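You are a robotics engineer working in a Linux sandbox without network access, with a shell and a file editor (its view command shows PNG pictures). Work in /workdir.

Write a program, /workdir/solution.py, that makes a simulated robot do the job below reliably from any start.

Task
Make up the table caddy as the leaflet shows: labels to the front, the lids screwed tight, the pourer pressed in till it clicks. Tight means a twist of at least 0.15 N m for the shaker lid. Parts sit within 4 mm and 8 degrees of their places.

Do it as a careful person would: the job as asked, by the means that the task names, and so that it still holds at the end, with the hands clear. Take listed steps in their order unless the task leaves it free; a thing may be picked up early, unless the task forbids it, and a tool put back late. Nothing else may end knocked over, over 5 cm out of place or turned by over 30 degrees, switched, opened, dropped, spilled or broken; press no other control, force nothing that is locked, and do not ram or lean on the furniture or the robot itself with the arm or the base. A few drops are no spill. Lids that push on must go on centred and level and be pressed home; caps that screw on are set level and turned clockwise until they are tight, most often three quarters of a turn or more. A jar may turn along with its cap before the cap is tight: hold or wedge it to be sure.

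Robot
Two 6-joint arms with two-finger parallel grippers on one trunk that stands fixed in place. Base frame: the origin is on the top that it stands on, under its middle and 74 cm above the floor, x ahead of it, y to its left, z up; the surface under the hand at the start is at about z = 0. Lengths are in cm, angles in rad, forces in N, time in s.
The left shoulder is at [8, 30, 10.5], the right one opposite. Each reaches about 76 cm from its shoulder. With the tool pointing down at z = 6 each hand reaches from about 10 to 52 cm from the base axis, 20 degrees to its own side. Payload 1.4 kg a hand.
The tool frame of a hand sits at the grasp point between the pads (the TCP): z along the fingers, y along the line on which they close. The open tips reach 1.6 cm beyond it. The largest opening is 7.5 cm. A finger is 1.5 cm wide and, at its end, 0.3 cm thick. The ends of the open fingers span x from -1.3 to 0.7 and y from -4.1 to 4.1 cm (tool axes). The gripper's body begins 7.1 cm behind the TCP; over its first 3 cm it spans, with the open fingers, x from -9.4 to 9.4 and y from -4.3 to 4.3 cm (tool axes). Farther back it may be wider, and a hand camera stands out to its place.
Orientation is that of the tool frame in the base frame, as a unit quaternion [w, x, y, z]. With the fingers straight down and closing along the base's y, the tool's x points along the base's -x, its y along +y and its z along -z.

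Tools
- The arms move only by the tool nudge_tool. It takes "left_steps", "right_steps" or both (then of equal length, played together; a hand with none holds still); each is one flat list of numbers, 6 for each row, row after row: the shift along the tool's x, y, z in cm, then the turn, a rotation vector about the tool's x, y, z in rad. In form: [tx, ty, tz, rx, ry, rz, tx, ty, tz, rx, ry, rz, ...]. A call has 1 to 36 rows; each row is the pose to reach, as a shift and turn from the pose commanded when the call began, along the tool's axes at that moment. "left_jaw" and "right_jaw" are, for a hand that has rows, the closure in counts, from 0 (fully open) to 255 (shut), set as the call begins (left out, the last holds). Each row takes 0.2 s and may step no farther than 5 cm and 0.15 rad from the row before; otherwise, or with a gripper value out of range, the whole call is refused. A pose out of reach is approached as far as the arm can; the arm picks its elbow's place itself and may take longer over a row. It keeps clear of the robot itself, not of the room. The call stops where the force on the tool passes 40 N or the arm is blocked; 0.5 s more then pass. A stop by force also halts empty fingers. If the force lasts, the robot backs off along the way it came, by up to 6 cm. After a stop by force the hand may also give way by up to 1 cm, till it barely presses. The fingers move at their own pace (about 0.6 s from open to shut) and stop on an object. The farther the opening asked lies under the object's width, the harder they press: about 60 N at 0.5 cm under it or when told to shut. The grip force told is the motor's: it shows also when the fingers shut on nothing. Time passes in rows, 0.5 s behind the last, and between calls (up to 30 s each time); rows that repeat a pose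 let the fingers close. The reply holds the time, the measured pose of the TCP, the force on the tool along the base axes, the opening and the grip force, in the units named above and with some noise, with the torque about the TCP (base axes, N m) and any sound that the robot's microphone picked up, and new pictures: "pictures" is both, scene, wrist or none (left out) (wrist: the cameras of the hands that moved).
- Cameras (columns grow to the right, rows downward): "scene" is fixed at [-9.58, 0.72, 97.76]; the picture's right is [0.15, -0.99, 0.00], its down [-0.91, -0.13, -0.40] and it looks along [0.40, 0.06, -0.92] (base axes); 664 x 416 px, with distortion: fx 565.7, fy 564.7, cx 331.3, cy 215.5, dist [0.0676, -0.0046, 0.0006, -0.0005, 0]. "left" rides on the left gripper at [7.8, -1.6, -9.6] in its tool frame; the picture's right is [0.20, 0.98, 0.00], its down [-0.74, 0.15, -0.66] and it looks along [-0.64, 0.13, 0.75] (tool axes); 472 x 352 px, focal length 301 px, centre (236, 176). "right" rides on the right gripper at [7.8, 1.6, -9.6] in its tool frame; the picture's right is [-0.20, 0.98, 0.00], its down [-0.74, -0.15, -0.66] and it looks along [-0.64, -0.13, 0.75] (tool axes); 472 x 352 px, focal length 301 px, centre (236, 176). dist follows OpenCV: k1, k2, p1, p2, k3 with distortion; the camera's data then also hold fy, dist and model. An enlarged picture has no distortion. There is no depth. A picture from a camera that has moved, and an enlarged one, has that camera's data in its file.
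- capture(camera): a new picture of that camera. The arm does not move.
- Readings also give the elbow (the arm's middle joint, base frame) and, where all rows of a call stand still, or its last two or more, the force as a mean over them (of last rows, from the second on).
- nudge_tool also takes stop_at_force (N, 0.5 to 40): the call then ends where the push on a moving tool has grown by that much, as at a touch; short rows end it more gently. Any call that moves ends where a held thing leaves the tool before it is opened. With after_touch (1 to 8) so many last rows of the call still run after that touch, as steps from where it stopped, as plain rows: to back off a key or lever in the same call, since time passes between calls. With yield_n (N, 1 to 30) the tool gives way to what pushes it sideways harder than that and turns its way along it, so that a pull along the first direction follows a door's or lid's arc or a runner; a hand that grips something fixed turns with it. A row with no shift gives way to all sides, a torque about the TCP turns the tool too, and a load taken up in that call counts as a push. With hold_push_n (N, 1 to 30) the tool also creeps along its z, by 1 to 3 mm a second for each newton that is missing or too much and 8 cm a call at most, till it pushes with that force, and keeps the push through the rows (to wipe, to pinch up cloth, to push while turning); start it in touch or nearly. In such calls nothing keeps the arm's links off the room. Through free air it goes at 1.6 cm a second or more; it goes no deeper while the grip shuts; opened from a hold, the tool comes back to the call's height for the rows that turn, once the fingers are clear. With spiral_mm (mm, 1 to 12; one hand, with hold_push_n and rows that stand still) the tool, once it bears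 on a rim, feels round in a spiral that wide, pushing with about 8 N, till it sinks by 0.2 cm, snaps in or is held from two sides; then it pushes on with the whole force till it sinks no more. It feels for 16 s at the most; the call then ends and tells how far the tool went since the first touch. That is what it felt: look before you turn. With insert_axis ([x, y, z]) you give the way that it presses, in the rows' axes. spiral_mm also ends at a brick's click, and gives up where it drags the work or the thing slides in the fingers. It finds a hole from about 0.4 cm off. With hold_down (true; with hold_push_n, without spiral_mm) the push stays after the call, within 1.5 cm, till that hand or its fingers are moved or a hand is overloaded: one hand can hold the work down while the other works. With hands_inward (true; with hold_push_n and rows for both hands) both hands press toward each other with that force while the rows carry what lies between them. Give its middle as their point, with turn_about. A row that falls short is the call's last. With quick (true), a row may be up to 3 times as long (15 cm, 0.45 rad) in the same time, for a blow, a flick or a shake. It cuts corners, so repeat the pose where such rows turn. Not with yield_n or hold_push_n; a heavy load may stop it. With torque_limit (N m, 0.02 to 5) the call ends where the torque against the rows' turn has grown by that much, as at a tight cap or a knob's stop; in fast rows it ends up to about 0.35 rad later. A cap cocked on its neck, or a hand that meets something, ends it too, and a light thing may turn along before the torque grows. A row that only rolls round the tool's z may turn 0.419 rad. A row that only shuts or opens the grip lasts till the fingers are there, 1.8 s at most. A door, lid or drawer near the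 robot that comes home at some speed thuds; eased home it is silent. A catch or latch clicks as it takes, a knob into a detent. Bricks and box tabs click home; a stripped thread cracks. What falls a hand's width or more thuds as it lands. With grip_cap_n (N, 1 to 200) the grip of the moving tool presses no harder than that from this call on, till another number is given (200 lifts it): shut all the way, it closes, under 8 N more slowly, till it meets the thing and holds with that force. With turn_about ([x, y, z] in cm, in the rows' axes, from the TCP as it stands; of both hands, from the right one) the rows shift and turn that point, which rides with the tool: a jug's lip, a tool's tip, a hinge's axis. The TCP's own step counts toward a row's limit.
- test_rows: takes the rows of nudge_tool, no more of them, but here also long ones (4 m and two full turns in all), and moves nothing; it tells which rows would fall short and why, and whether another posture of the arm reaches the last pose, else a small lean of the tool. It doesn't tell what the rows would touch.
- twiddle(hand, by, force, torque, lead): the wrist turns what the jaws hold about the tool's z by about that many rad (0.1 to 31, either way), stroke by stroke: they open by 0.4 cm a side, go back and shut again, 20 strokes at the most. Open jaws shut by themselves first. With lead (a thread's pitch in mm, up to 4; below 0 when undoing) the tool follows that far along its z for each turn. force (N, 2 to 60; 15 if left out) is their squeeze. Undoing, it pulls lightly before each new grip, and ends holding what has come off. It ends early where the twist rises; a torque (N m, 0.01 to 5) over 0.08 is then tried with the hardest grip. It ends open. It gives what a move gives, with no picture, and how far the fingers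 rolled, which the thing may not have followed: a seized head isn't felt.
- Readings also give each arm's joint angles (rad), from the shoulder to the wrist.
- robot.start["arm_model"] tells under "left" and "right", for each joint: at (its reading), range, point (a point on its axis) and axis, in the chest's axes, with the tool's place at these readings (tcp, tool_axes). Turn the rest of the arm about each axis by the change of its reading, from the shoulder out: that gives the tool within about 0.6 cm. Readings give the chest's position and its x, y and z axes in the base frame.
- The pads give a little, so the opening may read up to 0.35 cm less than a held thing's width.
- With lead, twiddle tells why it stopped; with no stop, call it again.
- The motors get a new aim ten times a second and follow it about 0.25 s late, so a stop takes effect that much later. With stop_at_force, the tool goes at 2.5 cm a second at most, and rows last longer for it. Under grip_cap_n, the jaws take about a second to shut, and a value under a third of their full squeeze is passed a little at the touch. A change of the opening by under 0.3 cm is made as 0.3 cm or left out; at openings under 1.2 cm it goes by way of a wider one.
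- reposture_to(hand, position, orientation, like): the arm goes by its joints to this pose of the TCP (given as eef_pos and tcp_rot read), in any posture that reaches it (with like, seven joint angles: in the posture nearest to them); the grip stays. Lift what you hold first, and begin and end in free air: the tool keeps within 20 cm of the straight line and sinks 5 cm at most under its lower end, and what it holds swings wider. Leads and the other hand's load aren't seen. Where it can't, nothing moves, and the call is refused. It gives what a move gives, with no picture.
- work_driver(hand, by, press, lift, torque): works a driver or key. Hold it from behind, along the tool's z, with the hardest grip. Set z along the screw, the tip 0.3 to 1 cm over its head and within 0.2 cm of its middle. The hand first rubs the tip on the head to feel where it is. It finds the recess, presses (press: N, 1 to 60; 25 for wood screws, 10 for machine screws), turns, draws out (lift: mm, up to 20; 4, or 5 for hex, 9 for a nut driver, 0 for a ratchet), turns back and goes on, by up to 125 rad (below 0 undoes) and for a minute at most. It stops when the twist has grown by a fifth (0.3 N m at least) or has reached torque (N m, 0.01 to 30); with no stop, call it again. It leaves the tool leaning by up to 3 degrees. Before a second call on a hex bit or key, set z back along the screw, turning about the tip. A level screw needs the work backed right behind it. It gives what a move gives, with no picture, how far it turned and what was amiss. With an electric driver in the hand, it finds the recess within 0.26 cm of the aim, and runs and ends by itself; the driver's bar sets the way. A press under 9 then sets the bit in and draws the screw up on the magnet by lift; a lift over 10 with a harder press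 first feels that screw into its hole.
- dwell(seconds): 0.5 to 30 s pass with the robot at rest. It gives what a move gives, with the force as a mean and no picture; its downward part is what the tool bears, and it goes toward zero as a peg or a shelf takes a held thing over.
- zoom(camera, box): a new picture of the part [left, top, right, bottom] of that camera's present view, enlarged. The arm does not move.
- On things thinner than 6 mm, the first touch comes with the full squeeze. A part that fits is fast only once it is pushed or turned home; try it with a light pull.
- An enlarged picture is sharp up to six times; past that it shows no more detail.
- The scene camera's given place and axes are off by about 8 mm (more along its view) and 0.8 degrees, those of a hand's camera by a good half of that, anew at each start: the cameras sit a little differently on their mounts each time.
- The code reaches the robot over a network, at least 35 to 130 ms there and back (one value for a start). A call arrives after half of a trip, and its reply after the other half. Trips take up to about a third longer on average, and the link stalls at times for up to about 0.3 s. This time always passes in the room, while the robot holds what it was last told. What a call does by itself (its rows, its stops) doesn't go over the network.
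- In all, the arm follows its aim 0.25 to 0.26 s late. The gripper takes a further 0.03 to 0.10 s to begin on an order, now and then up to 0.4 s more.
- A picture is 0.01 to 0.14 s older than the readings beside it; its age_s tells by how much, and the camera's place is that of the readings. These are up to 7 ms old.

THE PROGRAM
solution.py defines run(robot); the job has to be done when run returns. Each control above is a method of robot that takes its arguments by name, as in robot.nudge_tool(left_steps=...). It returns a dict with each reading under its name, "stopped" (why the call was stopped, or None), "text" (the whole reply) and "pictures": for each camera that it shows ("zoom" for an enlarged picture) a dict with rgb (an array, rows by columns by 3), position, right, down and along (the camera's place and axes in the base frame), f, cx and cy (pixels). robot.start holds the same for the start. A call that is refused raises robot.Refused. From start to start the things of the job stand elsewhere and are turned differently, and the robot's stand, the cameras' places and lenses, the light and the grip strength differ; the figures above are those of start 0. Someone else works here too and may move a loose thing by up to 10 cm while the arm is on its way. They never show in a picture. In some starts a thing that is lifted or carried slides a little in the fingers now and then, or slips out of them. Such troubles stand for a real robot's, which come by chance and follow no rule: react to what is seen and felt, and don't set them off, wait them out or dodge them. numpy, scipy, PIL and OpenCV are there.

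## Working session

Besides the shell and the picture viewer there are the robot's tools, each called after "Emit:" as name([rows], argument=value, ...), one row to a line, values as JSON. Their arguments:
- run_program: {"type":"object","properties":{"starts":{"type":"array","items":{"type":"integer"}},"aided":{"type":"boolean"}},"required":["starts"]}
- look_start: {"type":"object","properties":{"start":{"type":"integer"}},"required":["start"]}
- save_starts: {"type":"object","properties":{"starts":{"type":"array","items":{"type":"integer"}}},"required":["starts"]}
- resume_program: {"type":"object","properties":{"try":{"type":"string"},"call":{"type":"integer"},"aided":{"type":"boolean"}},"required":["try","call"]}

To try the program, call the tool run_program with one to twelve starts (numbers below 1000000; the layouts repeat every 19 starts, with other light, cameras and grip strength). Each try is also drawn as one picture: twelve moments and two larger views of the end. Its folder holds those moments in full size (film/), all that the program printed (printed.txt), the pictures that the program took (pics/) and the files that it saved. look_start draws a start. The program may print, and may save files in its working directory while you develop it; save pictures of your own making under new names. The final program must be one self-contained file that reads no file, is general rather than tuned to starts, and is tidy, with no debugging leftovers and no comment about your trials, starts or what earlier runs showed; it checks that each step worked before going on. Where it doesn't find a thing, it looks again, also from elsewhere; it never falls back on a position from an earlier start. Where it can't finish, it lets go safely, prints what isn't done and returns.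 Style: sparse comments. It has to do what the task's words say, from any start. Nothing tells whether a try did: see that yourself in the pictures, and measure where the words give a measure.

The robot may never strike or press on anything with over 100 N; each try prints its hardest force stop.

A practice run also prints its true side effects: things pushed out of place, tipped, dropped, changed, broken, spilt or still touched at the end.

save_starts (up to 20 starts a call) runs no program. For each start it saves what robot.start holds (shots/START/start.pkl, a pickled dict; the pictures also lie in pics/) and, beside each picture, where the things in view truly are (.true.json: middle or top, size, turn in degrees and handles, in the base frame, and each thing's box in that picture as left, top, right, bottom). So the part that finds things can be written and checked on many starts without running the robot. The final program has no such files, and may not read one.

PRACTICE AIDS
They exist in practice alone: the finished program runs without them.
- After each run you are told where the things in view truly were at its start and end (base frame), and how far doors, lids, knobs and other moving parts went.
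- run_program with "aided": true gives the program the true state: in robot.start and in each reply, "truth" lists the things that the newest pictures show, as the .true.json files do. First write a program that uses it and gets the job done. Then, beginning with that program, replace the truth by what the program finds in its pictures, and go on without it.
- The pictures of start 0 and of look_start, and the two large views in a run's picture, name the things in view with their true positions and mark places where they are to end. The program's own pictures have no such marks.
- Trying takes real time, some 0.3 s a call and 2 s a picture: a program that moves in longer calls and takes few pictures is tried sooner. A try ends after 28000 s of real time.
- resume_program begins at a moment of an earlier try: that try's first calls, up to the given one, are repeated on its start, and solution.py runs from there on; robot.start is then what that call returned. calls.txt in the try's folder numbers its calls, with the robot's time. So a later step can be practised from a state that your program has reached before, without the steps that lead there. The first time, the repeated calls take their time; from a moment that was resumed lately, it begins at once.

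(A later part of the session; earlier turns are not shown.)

```bash
cd /workdir && cat src/f_calib.py src/g_sight.py
```

```text
from e_arm import *  # BUILD


# ---------------------------------------------------------------- calibration on the caddy

def screen_off(shot, things):
    shot.screens = [(thing, thing.T, faces) for thing in things for faces in thing.kind.shape.bodies]
    return shot


def find_caddy(shot):
    places = grid(np.arange(24, 46, 0.6), np.arange(-22, 27, 0.6), (-0.08, 0, 0.08))
    poses = pose(rot(2, places[:, 2]), places * (1, 1, 0))
    score = sum(edge_scores(CADDY.shape, part, shot, 4, 200)[0] for part in (poses, shift((0, 0, 2)) @ poses))
    fits = [lock_on_caddy(shot, poses[i], 0.06) for i in distinct(places, score, 2.5, 5)]
    return max(fits, key=lambda fit: fit.score * fit.support)


def lock_on_caddy(shot, T, reach):
    starts = sweep(CADDY.shape, T, shot, reach) if reach else [T]
    fits = [fit_edges(CADDY.shape, start, [shot], stiffness(2, 2, 2, 0.1, 0.1, 0.1)) for start in starts]
    return max(fits, key=lambda fit: fit.score * fit.support)


class Calibration:
    """Finds the caddy's place and both arms' errors from how the caddy appears in their pictures."""

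    def __init__(self, arms, caddy):
        self.arms, self.caddy, self.sightings = arms, caddy, {arm: [] for arm in arms}
        self.place = np.r_[caddy.T[:2, 3], 0.0]

    def add(self, shot, fit):
        if fit.amount < 60 or fit.support < 0.6:
            return False
        doubt = np.linalg.inv(fit.info + 1e-3 * np.eye(6)) + np.linalg.inv(stiffness(0.03, 0.03, 0.03, 1e-3, 4e-3, 1e-3))
        self.sightings[shot.arm].append((shot.q, shot.way, inv(shot.T) @ fit.T, np.linalg.cholesky(np.linalg.inv(doubt)).T))
        return True

    def misses(self, arm, X):
        q, way, seen, weight = (np.array(part) for part in zip(*self.sightings[arm]))
        caddy, errors = pose(rot(2, X[:, 2]), X[:, :3] * (1, 1, 0))[:, None], X[:, None, 3:]
        return (weight @ untwist(inv(caddy) @ arm.tool(q, way, errors) @ arm.mount(errors) @ seen)[..., None])[..., 0]

    def update(self):
        n = len(ERROR_MEAN)
        mean, hold = np.r_[self.place, ERROR_MEAN, ERROR_MEAN], 1 / np.r_[5, 5, 0.05, ERROR_SPREAD, ERROR_SPREAD] ** 2
        x = np.concatenate([self.place] + [arm.errors for arm in self.arms])
        for scale in (100, 30, 10, 5, 5):
            H, g = np.diag(hold), hold * (x - mean)
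            for k, arm in enumerate(self.arms):
                if self.sightings[arm]:
                    own = np.r_[0:3, 3 + n * k:3 + n * (k + 1)]
                    r = self.misses(arm, x[own] + 1e-5 * np.eye(n + 4, n + 3, -1))
                    r = (r / np.sqrt(1 + (r[0] ** 2).sum(1, keepdims=True) / scale ** 2)).reshape(n + 4, -1)
                    J = (r[1:] - r[0]) / 1e-5
                    H[np.ix_(own, own)] += J @ J.T
                    g[own] += J @ r[0]
            x = x - np.linalg.solve(H, g)
        self.place, self.caddy.T = x[:3], pose(rot(2, x[2]), (x[0], x[1], 0))
        for arm, errors in zip(self.arms, x[3:].reshape(2, n)):
            arm.errors = errors

    def good(self, arm):
        if not self.sightings[arm]:
            return 0
        return int((norm(self.misses(arm, np.r_[self.place, arm.errors][None])[0], axis=1) < 6).sum())
from f_calib import *  # BUILD


# ---------------------------------------------------------------- finding things

SURE, LIKELY = 0.76, 0.6


def ramp(x, zero, one):
    return np.clip((x - zero) / (one - zero), 0, 1)


def raw_tones(shot):
    """Greenness (which warm or cool light leaves alone), warmth and brightness, as logarithms."""
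    L = np.log(shot.smooth + 4)
    return np.dstack([L @ np.float32([-0.6, 1, -0.4]), L[..., 0] - L[..., 2], L.mean(2)])


def usual_tone(shots):
    return np.median(np.concatenate([raw_tones(shot)[shot.covered == 0][::7] for shot in shots]), 0)


def pixels_per_cm(shot):
    return shot.f * max(-shot.T[2, 2], 0.5) / max(shot.eye[2] - 2, 8)


def cue(shot, name):
    """How much each pixel looks like the named thing, from 0 to 1."""
    if name not in shot.cache:
        green, warm, bright = np.moveaxis(raw_tones(shot) - np.r_[shot.arm.tint[:2], usual_tone([shot])[2]], 2, 0)
        plain = ramp(np.abs(green), 0.06, 0.035) * ramp(warm, 0.02, -0.08)
        if name == "cheese":
            like = ramp(green, 0.04, 0.08) * ramp(green, 0.21, 0.16) * ramp(warm, -0.05, 0.05) * ramp(warm, 0.75, 0.55)
        elif name == "chilli":
            like = ramp(green, -0.1, -0.2)
        elif name == "oregano":
            like = ramp(green, 0.07, 0.15) * ramp(warm - green, 0.1, -0.02)
        elif name == "oil":
            like = ramp(green, 0.08, 0.2) * ramp(warm - 2 * green, -0.1, 0.05)
        elif name == "lid":
            disc = cv2.getStructuringElement(cv2.MORPH_ELLIPSE, (2 * int(0.22 * pixels_per_cm(shot)) + 3,) * 2)
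            dots = ramp(cv2.morphologyEx(bright, cv2.MORPH_BLACKHAT, disc), 0.05, 0.2) * plain
            like = ramp(cv2.GaussianBlur(dots, (0, 0), 0.3 * pixels_per_cm(shot)), 0.04, 0.2)
        elif name == "bright":
            like = ramp(bright, -0.3, 0.5)
        else:
            like = plain * ramp(bright, -0.25, -0.55)
        shot.cache[name] = like.astype(np.float16)
    return shot.cache[name]


def votes(name, shots, points, size):
    """How much the shots agree that a blob of the named look lies at each point."""
    total, count = np.zeros(len(points)), np.zeros(len(points))
    for shot in shots:
        open_, sigma = (shot.covered == 0).astype(np.float32), 0.5 * size * pixels_per_cm(shot)
        Q = apply(inv(shot.T), points)
        uv = shot.pixels(Q)
        inside = shot.open_at(uv) & (Q[:, 2] > 3)
        total += inside * shot.at(cv2.GaussianBlur(cue(shot, name) * open_, (0, 0), sigma), uv)
        count += inside * shot.at(cv2.GaussianBlur(open_, (0, 0), sigma), uv)
    return total / (count + 0.7)


def colour_scores(name, kind, poses, shot):
    """For many poses at once: how much of the thing's coloured part shows its colour, and how much is in view."""
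    M = inv(shot.T) @ poses
    Q, normals = apply(M, kind.skin[:, :3]), kind.skin[:, 3:] @ np.swapaxes(M[:, :3, :3], 1, 2)
    uv = shot.pixels(Q)
    area = np.maximum(-(unit(Q) * normals).sum(-1), 0) * shot.open_at(uv) * (Q[..., 2] > 3)
    return (area * shot.at(cue(shot, name), uv)).sum(1), area.sum(1)


def appraise(name, kind, poses, shots):
    """Evidence for each of many like poses, from colour and from rough edges."""
    edges = np.sum([edge_scores(kind.shape, poses, shot, max(1, round(0.2 * pixels_per_cm(shot))), 80)
                    for shot in shots], 0)
    colour = np.sum([colour_scores(name, kind, poses, shot) for shot in shots], 0)
    return 2 * edges[0] / (edges[1] + 20) + colour[0] / (colour[1] + 2)


def in_view(shots, p):
    return [shot for shot in shots if apply(inv(shot.T), p)[2] > 3 and shot.open_at(shot.project(p))]


def spread(thing, T, frame, *sigmas):
    """Information that holds a thing at T, given how far it may shift and turn along the axes of a frame."""
    A = adjoint(inv(frame) @ T)
    return A.T @ stiffness(*sigmas) @ A + np.diag([0] * 5 + [1e5 * thing.kind.round])


def on_table(thing, T, slide, lift, tilt, turn):
    return spread(thing, T, shift(apply(T, thing.kind.heart)), slide, slide, lift, tilt, tilt, turn)


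def coloured(thing, fit, shots):
    score, amount = np.sum([colour_scores(thing.name, thing.kind, fit.T[None], shot) for shot in shots], 0)[:, 0]
    fit.colour = score / (amount + 1)
    return fit


def merit(fit):
    return fit.score / (fit.amount + 15) + 0.25 * fit.colour


def track(thing, T, shot, prior):
    """The best fit near T to one close picture. It is tried from several sides, as glass shows each edge twice."""
    shape, scale = thing.kind.shape, shot.f / norm(shot.eye - apply(T, thing.kind.middle))
    draws = np.random.default_rng(0).normal(size=(1500, 6)) * np.linspace(0, 1.3, 1500)[:, None] ** 0.5
    poses = T @ twist(draws @ np.linalg.inv(np.linalg.cholesky(prior)))
    score, amount = edge_scores(shape, poses, shot, max(1, round(0.08 * scale)))
    marks = shot.project(apply(poses, shape.P[::len(shape.P) // 4])).reshape(len(poses), -1)
    starts = poses[[0] + distinct(marks, score / (amount + 15), 0.4 * scale, 7)]
    widths = np.geomspace(max(0.14 * scale, 2), max(0.04 * scale, 1), 4)

    def worth(fit):
        away = untwist(inv(T) @ fit.T)
        return fit.score / (fit.amount + 15) - 0.004 * away @ prior @ away

    best = max((fit_edges(shape, start, [shot], prior, widths, anchor=T, owner=thing) for start in starts), key=worth)
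    return fit_edges(shape, best.T, [shot], prior, widths[[2, 3, 3]], anchor=T, owner=thing)


def fuse(thing, T, shots, floors=()):
    """Joins the fits to several close pictures, each of whose cameras may be a little off."""
    fits = [track(thing, T, shot, on_table(thing, T, 0.4, 0.3, 0.06, 0.1)) for shot in shots]
    doubt = np.linalg.inv(on_table(thing, T, 0.2, 0.2, 0.01, 0.01))
    weights = [fit.support ** 2 * np.linalg.inv(np.linalg.inv(fit.info + np.eye(6)) + doubt) for fit in fits]
    pull = sum(weight @ untwist(inv(T) @ fit.T) for weight, fit in zip(weights, fits))
    T = T @ twist(np.linalg.solve(sum(weights) + 1e-3 * np.eye(6), pull))
    level = thing.kind.seated(T, floors) if floors else None
    return coloured(thing, Fit(T if level is None else level, *np.sum([(f.score, f.amount) for f in fits], 0)), shots)


def refit(thing, T, shots, room):
    """Fits a loose thing to all the shots at once, and seats it level if it nearly is."""
    shape, widths = thing.kind.shape, (6, 4, 3, 2, 1.4, 1)
    fit = fit_edges(shape, T, shots, on_table(thing, T, 1, 0.25, 0.1, 0.3), widths, 0.12, owner=thing)
    T = thing.kind.seated(fit.T, room.floors(apply(fit.T, thing.kind.middle)))
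    if T is not None:
        seated = fit_edges(shape, T, shots, on_table(thing, T, 1, 0.08, 0.001, 0.3), widths, 0.12, owner=thing)
        fit = seated if seated.support > fit.support - 0.03 else fit
    return coloured(thing, fit, shots)


def examine(thing, spot, shots, room):
    """The best fits among all the ways in which the thing may rest with its coloured part near a spot."""
    kind, steps, starts, scores = thing.kind, np.arange(-2, 3) * 0.6, [], []
    for R, lift in kind.rests:
        floors = [0.0] if 0.1 < R[2, 2] < 0.99 else room.floors(spot + R @ (kind.middle - kind.heart))
        offsets = grid(steps, steps, np.array(floors) + lift - (kind.corners @ R[2]).min())
        poses = pose(R, offsets + (spot - R @ kind.heart) * (1, 1, 0))
        score = appraise(thing.name, kind, poses, shots)
        starts.append(poses[score.argmax()])
        scores.append(score.max())
    starts = np.array(starts)
    picked = set(np.argsort(scores)[-2:]) | set(distinct(starts[:, :3, 2], scores, 0.25, 5))
    return sorted((refit(thing, starts[i], shots, room) for i in picked), key=merit, reverse=True)


def make_out(thing, shots, room):
    """The best fit to close pictures of a thing that is about where it was thought to be."""
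    kind, fits = thing.kind, examine(thing, thing.heart, shots, room)
    starts = [fits[i].T for i in distinct(np.array([f.T[:3, 2] for f in fits]), [merit(f) for f in fits], 0.15, 2)]
    if abs(starts[0][2, 2]) < 0.3:
        heart = apply(starts[0], kind.heart)
        starts.append(shift(heart) @ spin(2, np.pi) @ shift(-heart) @ starts[0])
    return max((fuse(thing, T, shots, room.floors(apply(T, kind.middle))) for T in starts + [thing.T]), key=merit)


def search(thing, shots, area, room):
    """Fits at the likeliest free places within an area (x0, y0, x1, y1), the best first."""
    kind, fits = thing.kind, []
    heights = np.unique([np.round((kind.heart - kind.corners) @ R[2] + lift + 0.4).max() for R, lift in kind.rests])
    points = grid(np.arange(area[0], area[2], 0.7), np.arange(area[1], area[3], 0.7), heights)
    points = points[room.gap(points, thing) > 0.9]
    vote = votes(thing.name, shots, points, kind.blob) - 0.6 * votes(thing.name, shots, points, 3.5 * kind.blob)
    for i in distinct(points, vote, 3.5, 4 if thing.name in PRINT else 10):
        nearest = sorted(in_view(shots, points[i]), key=lambda shot: norm(shot.eye - points[i]) / shot.f)
        if vote[i] > max(0.06, 0.4 * vote.max()) and nearest and all(merit(fit) < SURE for fit in fits):
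            fit = examine(thing, points[i], nearest[:5], room)[0]
            if room.gap(apply(fit.T, kind.heart[None]), thing) > 0.5:
                fits.append(fit)
    return sorted(fits, key=merit, reverse=True)


def word_match(thing, T, shot):
    """How well the front of a jar at T shows its word; None if that side is not in good view."""
    width, height, ink = PRINT[thing.name]
    ys, zs = np.arange(1.9, -1.91, -0.05), thing.kind.label + np.arange(1.1, -1.11, -0.05)
    P = apply(T, grid(zs, ys, [-2.33])[:, ::-1])
    uv, way = shot.project(P), shot.eye - P.mean(0)
    plain = shot.open_at(uv[::9]) & shot.clear(P[::9], thing)
    if -unit(way) @ T[:3, 0] < 0.3 or shot.f / norm(way) < 12 or plain.mean() < 0.9:
        return None
    canvas = cv2.putText(np.zeros((120, 600), np.uint8), thing.name.upper(), (20, 90), cv2.FONT_HERSHEY_SIMPLEX, 2.5, 255, 9)
    x, y, w, h = cv2.boundingRect(canvas)
    word = cv2.resize(np.float32(canvas[y:y + h, x:x + w]), (round(20 * width), round(20 * height)), interpolation=cv2.INTER_AREA)
    word = cv2.GaussianBlur(np.pad(word, ((4, 4), (1, 1))), (0, 0), 1.2)
    patch = ink * np.log(shot.sample(shot.smooth, uv.reshape(len(zs), len(ys), 2)).mean(2) + 10)
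    patch, word = (cv2.GaussianBlur(a, (0, 0), 0.8) - cv2.GaussianBlur(a, (0, 0), 4) for a in (patch, word))
    return float(cv2.matchTemplate(patch, word, cv2.TM_CCOEFF_NORMED).max())


def read_sides(thing, shots):
    """For each side of a jar, the best match with its word; NaN for a side not yet seen."""
    marks = [[word_match(thing, thing.T @ spin(2, k * np.pi / 2), shot) for shot in shots] for k in range(4)]
    return np.array([max((mark for mark in side if mark is not None), default=np.nan) for side in marks])


def find_large(kind, shots, places, count):
    """Fits of a large thing that stands on the table at one of the places (x, y, turn)."""
    poses = pose(rot(2, places[:, 2]), places * (1, 1, 0))
    score, amount = np.sum([edge_scores(kind.shape, poses, shot, 4, 90) for shot in shots], 0)
    fits = [fit_edges(kind.shape, poses[i], shots, stiffness(2, 2, 0.03, 0.002, 0.002, 0.1), (6, 4, 3, 2, 1.4, 1), 0.1)
            for i in distinct(places, score / (amount + 100), 3.0, count)]
    return sorted(fits, key=lambda fit: -fit.score / (fit.amount + 100))
```

```bash
cd /workdir && cat src/h_bench.py src/i_plan.py
```

```text
from g_sight import *  # BUILD


# ---------------------------------------------------------------- getting to know the table

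PARTS = [("oil", CRUET), ("oregano", SHAKER), ("chilli", SHAKER), ("cheese", SHAKER), ("lid", LID), ("lid", LID),
         ("lid", LID), ("sign", SIGN), ("pourer", POURER)]


class Bench:
    """The two arms and what they have found out."""

    def __init__(self, robot):
        self.robot, self.room = robot, Room()
        self.arms = [Arm(robot, side, self.room) for side in SIDES]
        self.arms[0].other, self.arms[1].other = self.arms[::-1]
        self.caddy = self.calibration = None
        self.shots = []

    def use(self, arm):
        arm.other.park()
        return arm

    def wake(self):
        self.room.unknown = [slab((14, -75, 0), (70, 75, 16)),
                             slab((0, -75, 0), (20, 75, 32), T=shift((43, 0, 0)) @ spin(1, np.pi / 6))]
        for arm in self.arms:
            arm.rise()
            arm.jaws(0)
        for arm in self.arms:
            arm.park()
        self.search_caddy()
        for arm in self.arms:
            self.study_caddy(self.use(arm), 5)
            arm.tint = usual_tone([shot for shot in self.shots if shot.arm is arm])
            self.survey(arm, 4)
        self.take_stock()
        self.room.unknown = []
        for arm in self.arms[::-1]:
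            self.study_caddy(self.use(arm), 4)
            arm.margin = 1.3

    def search_caddy(self):
        for y, arm in itertools.product((0, 12, -12), self.arms):
            points = grid((27, 43), y + np.arange(-24, 25, 6), (3,))
            eyes, seen = self.use(arm).sights(points)
            arm.take_stance(3 * seen.mean(1) + unit(eyes - points.mean(0))[:, 2])
            fit = find_caddy(arm.look())
            if fit.support > 0.68 and fit.amount > 200:
                self.caddy = self.room.add(Thing("caddy", CADDY, fit.T))
                self.calibration = Calibration(self.arms, self.caddy)
                self.calibration.add(self.sight_caddy(arm)[0], fit)
                self.calibration.update()
                x, y = self.caddy.T[:2, 3]
                return self.room.fence(x + 36, y + 63, y - 76)
        raise Trouble("the caddy is not to be seen")

    def sight_caddy(self, arm):
        shot = screen_off(arm.look(), [thing for thing in self.room.things if thing is not self.caddy])
        self.shots.append(shot)
        return shot, lock_on_caddy(shot, self.caddy.T, 0.16 if self.calibration.good(arm) < 3 else 0.04)

    def study_caddy(self, arm, count):
        """Looks at the caddy from postures unlike those so far."""
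        points = apply(self.caddy.T, grid((-5, 5), (-14, -5, 5, 14), (3,)))
        tried, goal = [q for q, *_ in self.calibration.sightings[arm]], self.calibration.good(arm) + count
        for _ in range(2 * count):
            eyes, seen = arm.sights(points)
            far = norm(eyes - points.mean(0), axis=1)
            novelty = np.min([norm((arm.postures - q) * (1.5, 1, 1, 1.5, 1.5, 0.6), axis=1) for q in tried or [arm.q]], 0)
            i = arm.take_stance(novelty - 0.03 * far - 10 * np.maximum(0.75 - seen.mean(1), 0) - (far > 42)
                                - ((eyes[:, 2] - 3) / far < 0.5))
            tried.append(arm.postures[i])
            if self.calibration.add(*self.sight_caddy(arm)):
                self.calibration.update()
            if self.calibration.good(arm) >= goal:
                return
        raise Trouble(f"the {arm.side} arm could not be calibrated")

    # ------------------------------------------------------------ the parts

    def survey(self, arm, count, points=None):
        """Looks over an arm's side of the table, or the given points, from where they have been seen least."""
        if points is None:
            points = grid(np.arange(16, 62, 5), self.caddy.T[1, 3] + arm.sign * np.arange(8, 56, 5), [3])
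        self.use(arm).jaws(0)
        for _ in range(count):
            eyes, seen = arm.sights(points)
            cover = sum((shot.open_at(shot.project(points)) & (norm(points - shot.eye, axis=1) < 50)
                         for shot in self.shots), np.zeros(len(points)))
            worth = (seen * ramp(norm(eyes[:, None] - points, axis=2), 70, 35)) @ 0.45 ** cover / (0.45 ** cover).sum()
            novelty = np.min([norm(eyes - shot.eye, axis=1) for shot in self.shots[-4:]] or [eyes[:, 0]], 0)
            arm.take_stance(4 * worth + 0.03 * np.minimum(novelty, 15))
            self.shots.append(arm.look())

    def take_stock(self):
        for shot in self.shots:
            shot.T = shot.arm.tool(shot.q, shot.way) @ shot.arm.mount()
        x, y = self.caddy.T[:2, 3]
        places = grid(np.arange(x + 16, x + 36), np.arange(y - 30, y + 30), np.arange(-2, 3) * 0.05)
        self.room.add(Thing("leaflet", LEAFLET, find_large(LEAFLET, self.shots, places, 4)[0].T))
        boards = []
        for sign in (1, -1):
            places = grid(np.arange(x - 7, x + 7, 0.7), y + sign * np.arange(21, 36, 0.7), np.arange(-4, 5) * 0.05)
            boards.append(self.room.add(Thing("board", BOARD, find_large(BOARD, self.shots, places, 3)[0].T)))
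        grey = min(boards, key=lambda board: votes("bright", self.shots, apply(board.T, grid((-9, 0, 9), (-5, 5), [1])), 2).mean())
        self.room.add(Thing("cup", CUP, grey.T @ shift(CUP_ON_BOARD)))
        for name, kind in PARTS:
            thing = Thing(name, kind, np.eye(4))
            self.seek(thing, (11, y - 52, x + 24, y + 52))
            self.room.add(thing)
            if kind is SIGN and thing.T[2, 2] > 0.9:
                thing.faced = True
                self.room.add(Thing("rest", REST, thing.T @ shift((0, 0, -0.5))))

    def seek(self, thing, area):
        """Finds a thing in the latest pictures, and takes more where they don't show it."""
        for _ in range(3):
            fits = search(thing, [screen_off(shot, self.room.things) for shot in self.shots], area, self.room)
            say("   seek", thing.name, *("%.2f %.2f %.0f %.2f %s" % (merit(fit), fit.support, fit.amount, fit.colour, fit.T[:3, 3].round()) for fit in fits[:2]))  # DEBUG
            for fit in fits[:2]:
                thing.T, thing.faced = fit.T, False
                if merit(fit) > SURE or (merit(fit) > 0.5 and self.measure(thing)):
                    return
            area = self.room.area
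            for arm in self.arms:
                self.survey(arm, 2)
        raise Trouble(f"the {thing.name} is not to be found")

    def close_up(self, thing, earlier, unread=()):
        """A near picture of a thing, from a new side; unread are outward normals of faces that are still to be seen."""
        points = apply(thing.T, block(thing.kind.corners.min(0) - 0.5, thing.kind.corners.max(0) + 0.5))
        merits = {}
        for arm in self.arms:
            eyes, seen = arm.sights(np.r_[points, (points + thing.middle) / 2])
            far, way = norm(eyes - thing.middle, axis=1), unit(eyes - thing.middle)
            novelty = np.min([norm(way - unit(shot.eye - thing.middle), axis=1) for shot in earlier] or [far], 0)
            merits[arm] = (4 * seen.mean(1) - 0.04 * np.abs(far - 20) + 1.5 * np.minimum(novelty, 0.9)
                           - 2 * np.abs(way[:, 2] - 0.7) + sum(ramp(way @ n, 0.33, 0.5) for n in unread))
        arm = max(self.arms, key=lambda arm: np.sort(merits[arm])[-20] + 0.02 * arm.sign * thing.middle[1])
        others = screen_off(arm.lens, self.room.things)

        def in_sight(i):
            others.T = arm.cameras[1][i]
            return 4 * others.clear((points + thing.middle) / 2 + 0.3 * UP, thing).mean()

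        self.use(arm).take_stance(merits[arm], in_sight)
        return screen_off(arm.look(points), self.room.things)

    def measure(self, thing, label=False):
        """Looks at a thing from two sides or more, if need be till its label's side is known; tells if it is there."""
        shots, unread = [], ()
        for _ in range(6):
            shots.append(self.close_up(thing, shots, unread))
            fit = make_out(thing, shots, self.room)
            say("   measure", thing.name, len(shots), "%.2f %.2f %.0f %.2f" % (merit(fit), fit.support, fit.amount, fit.colour), shot=shots[-1], fits=[(thing, fit.T)])  # DEBUG
            if fit.colour < 0.3 or merit(fit) < min(0.36 + 0.08 * len(shots), LIKELY):
                return False
            thing.move_to(fit.T)
            if label and not thing.faced:
                unread = self.read_label(thing, shots)
            if len(shots) > 1 and merit(fit) > LIKELY + 0.05 and (thing.faced or not len(unread)):
                break
        return True

    def inspect(self, thing):
        for _ in range(3):
            if self.measure(thing, thing.name in PRINT):
                return
            self.relocate(thing)
        raise Trouble(f"the {thing.name} cannot be made out")

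    def read_label(self, thing, shots):
        """Turns a jar's frame to its label, if that can be told; gives the sides that may still be looked at."""
        marks = read_sides(thing, shots)
        say("   marks", marks)  # DEBUG
        blank = marks < 0.58
        if np.nan_to_num(marks).max() > 0.68 or (blank.sum() == 3 and len(shots) > 2):
            thing.T, thing.faced = thing.T @ spin(2, np.pi / 2 * np.nan_to_num(marks, nan=0.6).argmax()), True
        normals = -(thing.T[:3, :3] @ rot(2, np.arange(4) * np.pi / 2))[:, :, 0]
        return normals[(~blank | blank.all()) & (normals[:, 2] > -0.5)]

    def relocate(self, thing):
        """Looks round for a thing that is not where it was."""
        self.shots, (x, y, _) = [], thing.middle
        self.survey(self.arms[int(y < 0)], 3, grid(x + np.arange(-12, 13, 4), y + np.arange(-12, 13, 4), [3]))
        self.seek(thing, np.clip((x - 15, y - 15, x + 15, y + 15), self.room.area[:2] * 2, self.room.area[2:] * 2))
from h_bench import *  # BUILD


# ---------------------------------------------------------------- choosing holds

DOWN = pose(np.diag([-1.0, 1.0, -1.0]))
SPARE, LIFT, REGRASP = 1.6, 3.8, 6.0


def raised(T, height):
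    return shift(height * UP) @ T


def backed(T, distance):
    return T @ shift(-np.multiply.outer(distance, UP))


class Holds:
    """The ways to take a kind of thing: tool poses G in its frame, and for each the width, drawback and standoff.

    A family is (width, drawback, turns about the thing's axis, tilts from above, heights on the axis, depths short of it).
    """

    def __init__(self, kind, *families):
        rows = np.concatenate([grid([width], [drawback], *rest) for width, drawback, *rest in families])
        width, drawback, turn, tilt, height, depth = rows.T
        G = backed(pose(rot(2, np.radians(turn)) @ rot(1, np.radians(tilt)), np.outer(height, UP)) @ DOWN, depth)
        backs, gaps = np.arange(0, 8.1, 0.5), np.zeros((17, len(G)))
        solids = [Solid(raised(s.T, 50), s.half, s.corner) for s in kind.solids]
        for w in np.unique(width):
            hand = hand_spheres(1, min(w + SPARE, FULL_OPENING))
            for i, back in enumerate(backs):
                gaps[i, width == w] = clearance(apply(raised(backed(G[width == w], back), 50), hand[:, :3]), hand[:, 3], solids)
        keep = (gaps.min(0) > 0.2) & (gaps[-1] > 1.3)
        self.G, self.width, self.tilt, self.usual = G[keep], width[keep], tilt[keep], drawback[keep] < 2
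        self.drawback = (drawback + 0.6 * depth + np.minimum(np.abs(tilt), 45) / 45)[keep]
        self.standoff = np.maximum(backs[(gaps > 1.3).argmax(0)], 2.5)[keep]


def jar_holds(kind, heights):
    tilts = range(-120, 121, 15)
    return Holds(kind, (4.6, 0, range(0, 360, 90), tilts, heights, (0, 0.8)),
                 (5.9, 4, range(45, 360, 90), tilts, heights, (0, 0.8)))


ROUND = range(0, 360, 15)
HOLDS = {
    SHAKER: jar_holds(SHAKER, (3.2, 4.6)),
    CRUET: jar_holds(CRUET, (4.4, 6.0, 7.3)),
    LID: Holds(LID, (4.4, 0, ROUND, range(-180, 180, 15), [0.95], [1.13])),
    POURER: Holds(POURER, (2.5, 0, ROUND, range(-30, 31, 15), [1.95], [1.0]),
                  (2.5, 0, ROUND, [s * t for s in (-1, 1) for t in range(45, 106, 15)], [2.2], [1.1]),
                  (0.66, 2, ROUND, (-105, -90, -75, -60, 60, 75, 90, 105), (4.4, 5.2), [1.0]),
                  (1.7, 2, ROUND, (-105, -90, -75, 75, 90, 105), [0.0], [1.1])),
    SIGN: Holds(SIGN, (0.48, 0, (90, 270), range(-105, 106, 15), (10.2, 11.7), [0]),
                (5.56, 1.9, (0, 180), range(-105, 106, 15), [11.5], (0, 1.45))),
}


def awkwardness(arm, thing, poses, lift, among=True):
    """For each pose of a thing and each hold on it, how hard it is for the arm to come and go; inf if it can't."""
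    holds = HOLDS[thing.kind]
    tools = poses[:, None] @ holds.G
    cost = np.full(tools.shape[:2], np.inf)
    for width in np.unique(holds.width):
        opening = min(width + SPARE, FULL_OPENING)
        hand = hand_spheres(arm.sign, opening)[::2]
        p, g = np.nonzero(among & (holds.width == width) & (tools[..., 2, 2] < 0.2))
        above = (tools[p, g, 2, :3] @ hand[:, :3].T - hand[:, 3]).min(1, initial=9) + tools[p, g, 2, 3] > 0
        p, g = p[above], g[above]
        T, back = tools[p, g], holds.standoff[g]
        stages = np.stack([T, backed(T, back / 2), backed(T, back), raised(T, lift)])
        near = (arm.leeway(backward(inv(arm.base(arm.errors)) @ stages) - arm.errors[3:9]) > 0).all(0)
        if near.any():
            Q, p, g = arm.solve(stages[:, near]), p[near], g[near]
            leeway = arm.leeway(Q).min(0)
            gap = arm.gaps(np.nan_to_num(Q).reshape(-1, 6), opening, (thing,), alone=True).reshape(4, -1).min(0)
            hard = 3 * ramp(leeway, 0.25, 0.02) ** 2 + 3 * ramp(gap, 1.3, 0.1) ** 2 + holds.drawback[g]
            cost[p, g] = np.where((leeway > 0.02) & (gap > 0.12), hard, np.inf)
    return cost


def on_floor(kind, T, floor):
    return shift(np.multiply.outer(floor - apply(T, kind.corners)[..., 2].min(-1), UP)) @ T


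def resting_places(thing, room):
    """Poses on the free table where a thing may be set down: the usual way up, or lying as it is."""
    kind, y = thing.kind, room["caddy"].T[1, 3]
    solids = room.solids((thing,))
    spots = grid(np.arange(15, 34), y + np.arange(-22, 23), [0.4])
    gap = np.min([s.distance(apply(inv(s.T), spots)) for s in solids], 0)
    spots = spots[distinct(spots, np.minimum(gap, 8) + 0.01 * spots[:, 0], 5, 6)] * (1, 1, 0)
    ways = [next(R for R, lift in kind.rests if not lift)]
    level = kind.seated(on_floor(kind, thing.T, 0), [0])
    if level is not None and abs(level[2, 2]) < 0.1 and kind is not SIGN:
        on_edge = kind.sides == 4 and np.abs(level[2, :2]).min() > 0.5
        ways += list(level[:3, :3] @ rot(2, np.radians([0, -45, 45] if on_edge else [0])))
    R = (rot(2, np.radians(np.arange(0, 360, 20)))[:, None] @ ways).reshape(-1, 3, 3)
    poses = on_floor(kind, pose(R, spots[:, None] - R @ kind.middle).reshape(-1, 4, 4), 0)
    spheres = thing.spheres()
    P = apply(poses, spheres[:, :3])
    return poses[np.min([s.distance(apply(inv(s.T), P)).min(1) for s in solids], 0) > 1.5]


@dataclass
class Goal:
    """Where a thing is to end, how high above that it is brought, and what each hold costs an arm there besides."""
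    T: np.ndarray
    hover: float
    extra: object = lambda arm: 0.0


@dataclass
class Leg:
    """One carry: the thing, as the jaws will hold it, is taken from start to end."""
    arm: Arm
    hold: int
    start: np.ndarray
    end: np.ndarray
    final: bool
    cost: float


def plan(arms, thing, goal, whim):
    """The first leg of the easiest way to a goal; without one, to an upright stand. whim shuffles the choice."""
    kind, holds = thing.kind, HOLDS[thing.kind]
    rolls = np.radians([0, -12, 12, -24, 24] if kind.sides == 4 and abs(thing.T[2, 2]) < 0.3 else [0])
    starts = on_floor(kind, thing.T @ spin(2, rolls), thing.corners[:, 2].min())
    take = np.array([awkwardness(arm, thing, starts, LIFT) + 8 * np.abs(rolls)[:, None] for arm in arms])
    take += whim * arms[0].random.random(take.shape)
    finals, finish = np.zeros((0, 4, 4)), np.zeros((2, 0, len(holds.G)))
    if goal:
        finals = goal.T @ kind.symmetries[:1 if thing.faced else None:15 if kind.round else 1]
        finish = np.array([awkwardness(arm, thing, finals, goal.hover) + goal.extra(arm) for arm in arms])
    ends, put, direct = finals, finish, finish.min(1, initial=np.inf)
    total = take.min(1) + direct
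    for among in (holds.usual | np.isfinite(take).any((0, 1)), True):
        if total.min() < (np.inf if among is True else take.min() + min(direct.min(), 99) + REGRASP):
            break
        places = resting_places(thing, arms[0].room)
        rest = np.array([awkwardness(arm, thing, places, LIFT, among) for arm in arms])
        to_go = np.where((places[:, 2, 2] > 0.9) & (goal is None), 0, np.inf)
        for _ in range(3):
            onward = np.minimum(direct, (rest + to_go[:, None] + REGRASP).min(1, initial=np.inf))
            to_go = np.minimum(to_go, (rest + onward[:, None]).min((0, 2)))
        ends, put = np.r_[finals, places], np.concatenate([finish, rest + to_go[:, None] + REGRASP], 1)
        total = take.min(1) + put.min(1, initial=np.inf)
    if np.isinf(total.min()):
        raise Trouble(f"no arm can bring the {thing.name} to its place")
    a, g = np.unravel_index(total.argmin(), total.shape)
    end = put[a, :, g].argmin()
    return Leg(arms[a], g, starts[take[a, :, g].argmin()], ends[end], end < len(finals), total.min())
```

```bash
cd /workdir && cat src/j_hands.py src/k_job.py dev/harness.py dev/x4.py dev/build.py dev/ov.py
```

```text
from i_plan import *  # BUILD


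# ---------------------------------------------------------------- handling things

class Hands(Bench):
    """Taking, carrying and setting down, each checked by sight."""

    def glance(self, arm):
        return screen_off(arm.look(), [thing for thing in self.room.things if thing is not arm.held])

    def pick(self, thing, leg):
        arm, holds = self.use(leg.arm), HOLDS[thing.kind]
        G, width, standoff = holds.G[leg.hold], holds.width[leg.hold], holds.standoff[leg.hold]
        arm.jaws(min(width + SPARE + 3 * apart(thing.T, leg.start)[1], FULL_OPENING))
        Q = arm.solve(backed(leg.start @ G, standoff + np.array([3, 2, 1, 0])))
        good = (arm.leeway(Q) > 0.03) & (arm.gaps(np.nan_to_num(Q)) > arm.margin)
        arm.travel(Q[good.argmax() if good.any() else -1])
        shot = self.glance(arm)
        fit = coloured(thing, track(thing, thing.T, shot, on_table(thing, thing.T, 0.4, 0.2, 0.015, 0.05)), [shot])
        say("   pregrasp %.2f %.2f %.0f" % (merit(fit), fit.colour, fit.amount), fit.T[:3, 3] - thing.T[:3, 3], shot=shot, fits=[(thing, fit.T)])  # DEBUG
        if merit(fit) < 0.5 or fit.colour < 0.25:
            raise Trouble(f"the {thing.name} is no longer where it was")
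        T = fit.T @ inv(thing.T) @ leg.start @ G
        arm.glide(backed(T, standoff))
        arm.settle(backed(T, standoff), 0.15, 2)
        if arm.glide(T, 0.8) or apart(arm.tool(), T)[0] > 0.7:
            arm.glide(backed(T, standoff))
            raise Trouble(f"the hand met something on its way to the {thing.name}")
        arm.settle(T, 0.08, 4)
        arm.jaws(0)
        say("   shut", arm=arm, T=T)  # DEBUG
        if not -0.45 < arm.opening - width < 0.25:
            self.release(arm, width, standoff)
            raise Trouble(f"the jaws did not close well on the {thing.name}")
        arm.held, arm.grip, arm.hold, arm.clasp = thing, inv(G), leg.hold, arm.opening
        stopped = arm.glide(raised(T, LIFT + 0.3), 0.7)
        if stopped:
            raise Trouble(f"the {thing.name} could not be lifted: {stopped}")
        self.check_hold(arm)

    def check_hold(self, arm):
        """Measures how a thing sits in the fingers; gives the picture."""
        thing = arm.held
        if arm.emptied():
            raise Trouble(f"the {thing.name} slipped out of the fingers")
        shot = self.glance(arm)
        tool = arm.tool(shot.q, shot.way)
        T = tool @ arm.grip
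        for scale in (1, 3):
            prior = spread(thing, T, tool, 0.2 * scale, 0.06, 0.2 * scale, 0.012, 0.05 * scale, 0.012)
            fit = coloured(thing, track(thing, T, shot, prior), [shot])
            say("   hold %.2f %.2f %.0f" % (merit(fit), fit.colour, fit.amount), untwist(inv(tool) @ fit.T @ inv(arm.grip)) * (1, 1, 1, 57, 57, 57), shot=shot, fits=[(thing, fit.T)])  # DEBUG
            if merit(fit) > 0.55:
                arm.grip, thing.T = inv(tool) @ fit.T, fit.T
                return shot
        raise Trouble(f"the {thing.name} cannot be made out in the fingers")

    def poise(self, arm, T, hover, locate):
        """Carries a thing to a height over its place T, which locate finds anew in each picture.

        Gives the tool's pose for that place.
        """
        arm.travel(arm.solve(raised(T @ inv(arm.grip), hover)))
        for _ in range(5):
            T = locate(self.check_hold(arm))
            tool = (arm.held.alike(T) if arm.held.kind.round else T) @ inv(arm.grip)
            far, turned = apart(arm.tool(), raised(tool, hover))
            say("   poise", arm=arm, T=raised(tool, hover))  # DEBUG
            if far < 0.3 and turned < 0.025:
                return tool
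            if arm.gaps(arm.line(arm.tool(), tool)[-1:])[0] < 0.05 or arm.glide(raised(tool, hover)):
                break
            arm.settle(raised(tool, hover), 0.1, 3)
        raise Trouble(f"the {arm.held.name} could not be brought over its place")

    def feed(self, arm, tool, depth, pitch):
        """Feels a thing into an opening whose rim it meets at depth over the tool pose; gives that pose, corrected."""
        for k in range(13):
            T = shift(pitch * np.sqrt(k) * np.array([np.cos(2.4 * k), np.sin(2.4 * k), 0])) @ tool
            arm.settle(raised(T, depth + 0.35), 0.04)
            say("   over", arm=arm, T=raised(T, depth + 0.35))  # DEBUG
            for step in (0.05, -0.3, -0.7):
                arm.settle(raised(T, depth + step), 0, 1)
                say("   feed", arm=arm, T=raised(T, depth + step))  # DEBUG
            if arm.emptied():
                break
            if arm.tool()[2, 3] < T[2, 3] + depth - 0.42:
                return T
        raise Trouble(f"the {arm.held.name} does not go in")

    def release(self, arm, width, standoff):
        arm.held = None
        arm.jaws(min(width + SPARE - 0.4, FULL_OPENING))
        arm.withdraw(standoff)

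    def let_go(self, arm, T):
        """Leaves the held thing at T."""
        holds, thing = HOLDS[arm.held.kind], arm.held
        self.release(arm, holds.width[arm.hold], holds.standoff[arm.hold] + 0.5)
        thing.T = T

    def set_down(self, arm, T):
        tool = self.poise(arm, T, 2.0, lambda shot: T)
        arm.glide(raised(tool, 0.4), 0.5)
        arm.settle(raised(tool, 0.4), 0.1, 2)
        arm.settle(raised(tool, -0.2), 0, 1)
        say("   down", arm=arm, T=tool)  # DEBUG
        self.let_go(arm, T)

    def spot_caddy(self, shot):
        fit = track(self.caddy, self.caddy.T, shot, spread(self.caddy, self.caddy.T, self.caddy.T, 0.3, 0.3, 0.15, 0.006, 0.006, 0.015))
        say("   caddy %.2f %.0f" % (fit.support, fit.amount), untwist(inv(self.caddy.T) @ fit.T) * (1, 1, 1, 57, 57, 57), shot=shot, fits=[(self.caddy, fit.T)])  # DEBUG
        if fit.support < 0.55 or fit.amount < 30:
            raise Trouble("the caddy is no longer where it was")
        return fit.T
from j_hands import *  # BUILD


# ---------------------------------------------------------------- the job

LID_TOUCH, LID_HOME, PLUG, CRUET_LIP, SIGN_FOOT = 7.6, 7.0, 1.2, 12.25, 1.0


def stroke(arm, T, G):
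    """The longest run of tool poses by which an arm can turn a lid at T clockwise with the hold G."""
    tools = T @ spin(2, -np.arange(0, 4 * np.pi, 0.05)) @ G
    good = np.flatnonzero(np.minimum(arm.leeway(arm.solve(tools)), arm.leeway(arm.solve(raised(tools, 1.0)))) > 0.03)
    return tools[max(np.split(good, np.flatnonzero(np.diff(good) > 1) + 1), key=len)]


def stroke_costs(arm, T):
    holds = HOLDS[LID]
    cost = np.full(len(holds.G), np.inf)
    for tilt in (-30, -15, 0, 15):
        angle = 0.05 * len(stroke(arm, T, holds.G[holds.tilt == tilt][0]))
        cost[holds.tilt == tilt] = 5 * ramp(angle, 4, 1) + abs(tilt) / 30 if angle > 0.9 else np.inf
    return cost


class Job(Hands):
    """The leaflet's steps."""

    def fetch(self, thing, goal, whim):
        """Ends with a thing in a hand that can bring it to its goal."""
        for _ in range(5):
            self.inspect(thing)
            leg = plan(self.arms, thing, goal if thing.faced or thing.name not in PRINT else None, whim)
            say(" leg", versus(thing), leg.arm.side, "tilt %.0f w%.1f cost %.1f" % (HOLDS[thing.kind].tilt[leg.hold], HOLDS[thing.kind].width[leg.hold], leg.cost), "final" if leg.final else leg.end[:3, 3])  # DEBUG
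            self.pick(thing, leg)
            if leg.final:
                return leg
            self.set_down(leg.arm, leg.end)
        raise Trouble(f"the {thing.name} cannot be turned the right way")

    def gauge(self, thing):
        """Measures a thing that has been put in its place."""
        shots = []
        for _ in range(4):
            shots.append(self.close_up(thing, shots))
            fit = fuse(thing, thing.T, shots[-2:])
            say("   gauge %.2f" % merit(fit), shot=shots[-1], fits=[(thing, fit.T)])  # DEBUG
            if len(shots) > 1 and merit(fit) > LIKELY:
                return thing.move_to(fit.T)
        raise Trouble(f"the {thing.name} is not where it was put")

    def spot(self, thing, shot):
        fit = coloured(thing, track(thing, thing.T, shot, on_table(thing, thing.T, 0.15, 0.08, 0.008, 0.03)), [shot])
        say("   spot %.2f %.0f" % (merit(fit), fit.amount), fit.T[:3, 3] - thing.T[:3, 3], shot=shot, fits=[(thing, fit.T)])  # DEBUG
        if merit(fit) < 0.45:
            raise Trouble(f"the {thing.name} is no longer where it was")
        return fit.T

    def pocket(self, jar, whim):
        place = shift((POCKET_X, POCKETS[jar.name], POCKET_FLOOR))
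        if not sits(jar, self.caddy.T @ place, 1.0):
            goal = Goal(self.caddy.T @ place, 3.0)
            arm = self.fetch(jar, goal, whim).arm
            tool = self.poise(arm, goal.T, goal.hover, lambda shot: self.spot_caddy(shot) @ place)
            tool = self.feed(arm, tool, CADDY_TOP - POCKET_FLOOR, 0.12)
            for height in (0.7, 0.2, -0.2):
                arm.settle(raised(tool, height), 0, 1)
            say("   floor", arm=arm, T=tool)  # DEBUG
            if arm.tool()[2, 3] > tool[2, 3] + 0.35:
                raise Trouble(f"the {jar.name} sticks in its pocket")
            self.let_go(arm, goal.T)
        jar.faced = False
        self.inspect(jar)
        if not (jar.faced and sits(jar, self.caddy.T @ place)):
            raise Trouble(f"the {jar.name} does not sit right")

    def cap(self, jar, lid, whim):
        goal = Goal(raised(jar.T, LID_TOUCH), 1.2, lambda arm: stroke_costs(arm, raised(jar.T, LID_TOUCH)))
        arm = self.fetch(lid, goal, whim).arm
        first = stroke(arm, goal.T, inv(arm.grip))[3] @ arm.grip
        tool = self.poise(arm, first, goal.hover, lambda shot: raised(self.spot(jar, shot), LID_TOUCH))
        arm.settle(raised(tool, 0.4), 0.04)
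        for height in (0.0, -0.4):
            arm.settle(raised(tool, height), 0, 1)
            say("   seat", arm=arm, T=tool)  # DEBUG
        return arm, tool


def sits(thing, T, tolerance=0.33):
    far, turned = apart(thing.T, thing.alike(T) if thing.kind.round else T)
    return far < tolerance and turned < tolerance / 3
import pickle,time as _time,traceback,os
np.set_printoptions(precision=2,suppress=True,linewidth=200)
FULL={'cheese':'cheese shaker','chilli':'chilli shaker','oregano':'oregano shaker','oil':'oil cruet','lid':'shaker lid','pourer':'oil pourer','sign':'table number sign','rest':'sign rest','leaflet':'caddy leaflet','caddy':'table caddy','board':'parts board'}
KINDS=dict(PARTS,caddy=CADDY,leaflet=LEAFLET,board=BOARD,cup=CUP,rest=REST)
SHOTS=[]; LINES=[]; LOUD=globals().get('LOUD',1)
class Logged:
    def __init__(s,robot):
        s._r=robot; s.start=robot.start; s.Refused=robot.Refused; s.log=[('start',{},dict(robot.start))]; s.truth=[]; s._t(robot.start)
    def _t(s,r):
        new=[t for t in r.get('truth') or [] if 'size' in t]
        s.truth=[o for o in s.truth if not any(t['name']==o['name'] and ('lid' not in t['name'] or norm(np.subtract(t['centre'],o['centre']))<3) for t in new)]+new
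    def __getattr__(s,n):
        def f(**k):
            r=getattr(s._r,n)(**k); s._t(r); s.log.append((n,k,{a:b for a,b in r.items() if a!='pictures'}))
            odd=[l for l in r['text'].split('\n') if any(w in l.lower() for w in('sound','heard','click','thud','stopped','out of reach','crack'))]
            if odd: say('  !',' '.join(odd)[:200])
            return {a:b for a,b in r.items() if a!='truth'}
        return f
def versus(th):
    ts=[t for t in ROBOT.truth if th.name in FULL and t['name'].endswith(FULL[th.name])]
    tilt=np.degrees(np.arccos(np.clip(th.T[2,2],-1,1))); own='%s %s t%.0f y%.0f'%(th.name,th.middle.round(1),tilt,np.degrees(np.arctan2(th.T[1,0],th.T[0,0])))
    if not ts: return own
    t=min(ts,key=lambda t:norm(th.middle-t['centre'])); d=th.middle-t['centre']
    yaw=np.degrees(wrap(np.arctan2(th.T[1,0],th.T[0,0])-np.radians(t['yaw']+90),2*np.pi if th.faced else np.pi/2)) if t['tilt']<30 and not th.kind.round else 0
    bad=norm(d[:2] if th.name in('board','caddy') else d)>.4 or abs(tilt-t['tilt'])>4 or abs(yaw)>4
    return '%s%s d%s t%.0f/%d y%.0f%s'%('BAD ' if bad else '',th.name,d.round(2),tilt,t['tilt'],yaw,' faced' if th.faced else '')
def strip(s): return dict(rgb=s.rgb,f=s.f,cx=s.c[0]+.5,cy=s.c[1]+.5,T=s.T,covered=s.covered,side=s.arm.side,tint=getattr(s.arm,'tint',None))
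def say(*a,arm=None,T=None,shot=None,fits=()):
    a=list(a)
    if arm:
        r,h=arm.reply,arm.side; a+=['F',r[h+'_force'],'Mz',r[h+'_wrist_torque'][2],'op',r[h+'_opening']]
        if T is not None: a+=['err',arm.tool()[:3,3]-T[:3,3],'%.1f'%(57.3*apart(arm.tool(),T)[1])]
    if shot is not None:
        SHOTS.append((len(ROBOT.log)-1,a[0].strip(),strip(shot),[(t.name,T) for t,T in fits],list(ROBOT.truth))); a+=['#%d'%(len(SHOTS)-1)]
        if ROBOT.truth: a+=[versus(Thing(t.name,t.kind,T,t.faced)) for t,T in fits]
    line=' '.join(map(str,a)); LINES.append('%d %s'%(len(ROBOT.log)-1,line))
    if len(line)-len(line.lstrip())<=LOUD: print(LINES[-1])
def snap(b,tag):
    n=len(ROBOT.log)-1+globals().get('BASE',0)
    arms=[{k:getattr(a,k) for k in('errors','way','aim','seat','tint','margin','grip','hold','clasp')}|dict(held=a.held and b.room.things.index(a.held),lens=dict(rgb=a.lens.rgb,f=a.lens.f,cx=a.lens.c[0]+.5,cy=a.lens.c[1]+.5)) for a in b.arms]
    pickle.dump(dict(n=n,arms=arms,things=[(t.name,t.T,t.faced) for t in b.room.things]),open(f'snap_{tag}.pkl','wb')); print('snap',tag,'call',n)
def restore(cls,robot,path):
    global BASE
    D=pickle.load(open(path,'rb')); BASE=D['n']
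    pics={h:dict(d['lens'],right=[1,0,0],down=[0,1,0],along=[0,0,1],position=[0,0,0]) for h,d in zip(SIDES,D['arms'])}
    robot.start=dict(robot.start,pictures=pics); b=cls(robot)
    for n,T,f in D['things']: b.room.add(Thing(n,KINDS[n],T,f))
    b.caddy=b.room['caddy']; x,y=b.caddy.T[:2,3]; b.room.fence(x+36,y+63,y-76)
    for a,d in zip(b.arms,D['arms']):
        for k,v in d.items():
            if k not in('lens','held'): setattr(a,k,v)
        a.postures=a.stances(); a.held=d['held'] and b.room.things[d['held']]
    return b
_run=run
def run(robot):
    global ROBOT
    ROBOT=R=Logged(robot); t=_time.process_time()
    try: _run(R)
    except Exception: print(traceback.format_exc()[-1500:])
    finally:
        print('calls',len(R.log),'cpu %.0f'%(_time.process_time()-t)); pickle.dump(R.log,open('log.pkl','wb')); pickle.dump(SHOTS,open('shots.pkl','wb')); open('lines.txt','w').write('\n'.join(LINES)+'\n')
LOUD=3
def run(robot):
    b=Job(robot); b.wake(); LINES.clear()
    for n in('cheese','chilli','oregano'): b.pocket(b.room[n],0)
    a=b.arms[0]; a.other.park(); a.park(); a.jaws(7); snap(b,'jars')
import sys,glob,re
# build.py [extra files...]: joins src/*.py (and the extras) into solution.py
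parts=[open(f).read() for f in sorted(glob.glob('/workdir/src/*.py'))+sys.argv[1:]]
imports=[]; out=[]
for i,p in enumerate(parts):
    lines=[l for l in p.split('\n') if not l.endswith('# BUILD') and (sys.argv[1:] or not l.endswith('# DEBUG'))]
    if 0<i<len(parts)-len(sys.argv[1:]):
        imports+=[l for l in lines if re.match(r'(from|import) ',l)]; lines=[l for l in lines if not re.match(r'(from|import) ',l)]
    out.append('\n'.join(lines).strip('\n'))
a='from scipy.spatial.transform import Rotation'
out[0]=out[0].replace(a,'\n'.join(sorted(set(imports+[a]))))
open('/workdir/solution.py','w').write('\n\n\n'.join(out)+'\n')
# ov.py RUN scale cols idx.. : overlays of said shots
from common import *
from h_bench import *
KINDS=dict(PARTS,caddy=CADDY,leaflet=LEAFLET,board=BOARD,cup=CUP,rest=REST)
S=pickle.load(open(f'runs/{sys.argv[1]}/shots.pkl','rb')); ims=[]
for k in sys.argv[4:]:
    n,tag,d,fits,_=S[int(k.rstrip('r'))]; s=Shot(d,d['T']); s.covered=d['covered']
    im=draw(s,[] if k.endswith('r') else [(KINDS[n].shape,T) for n,T in fits],float(sys.argv[2])); cv2.putText(im,k+' '+tag[:20],(5,20),0,.6,(255,0,0),2); ims.append(im)
cv2.imwrite('v/a.png',mont(ims,int(sys.argv[3]),1))
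```

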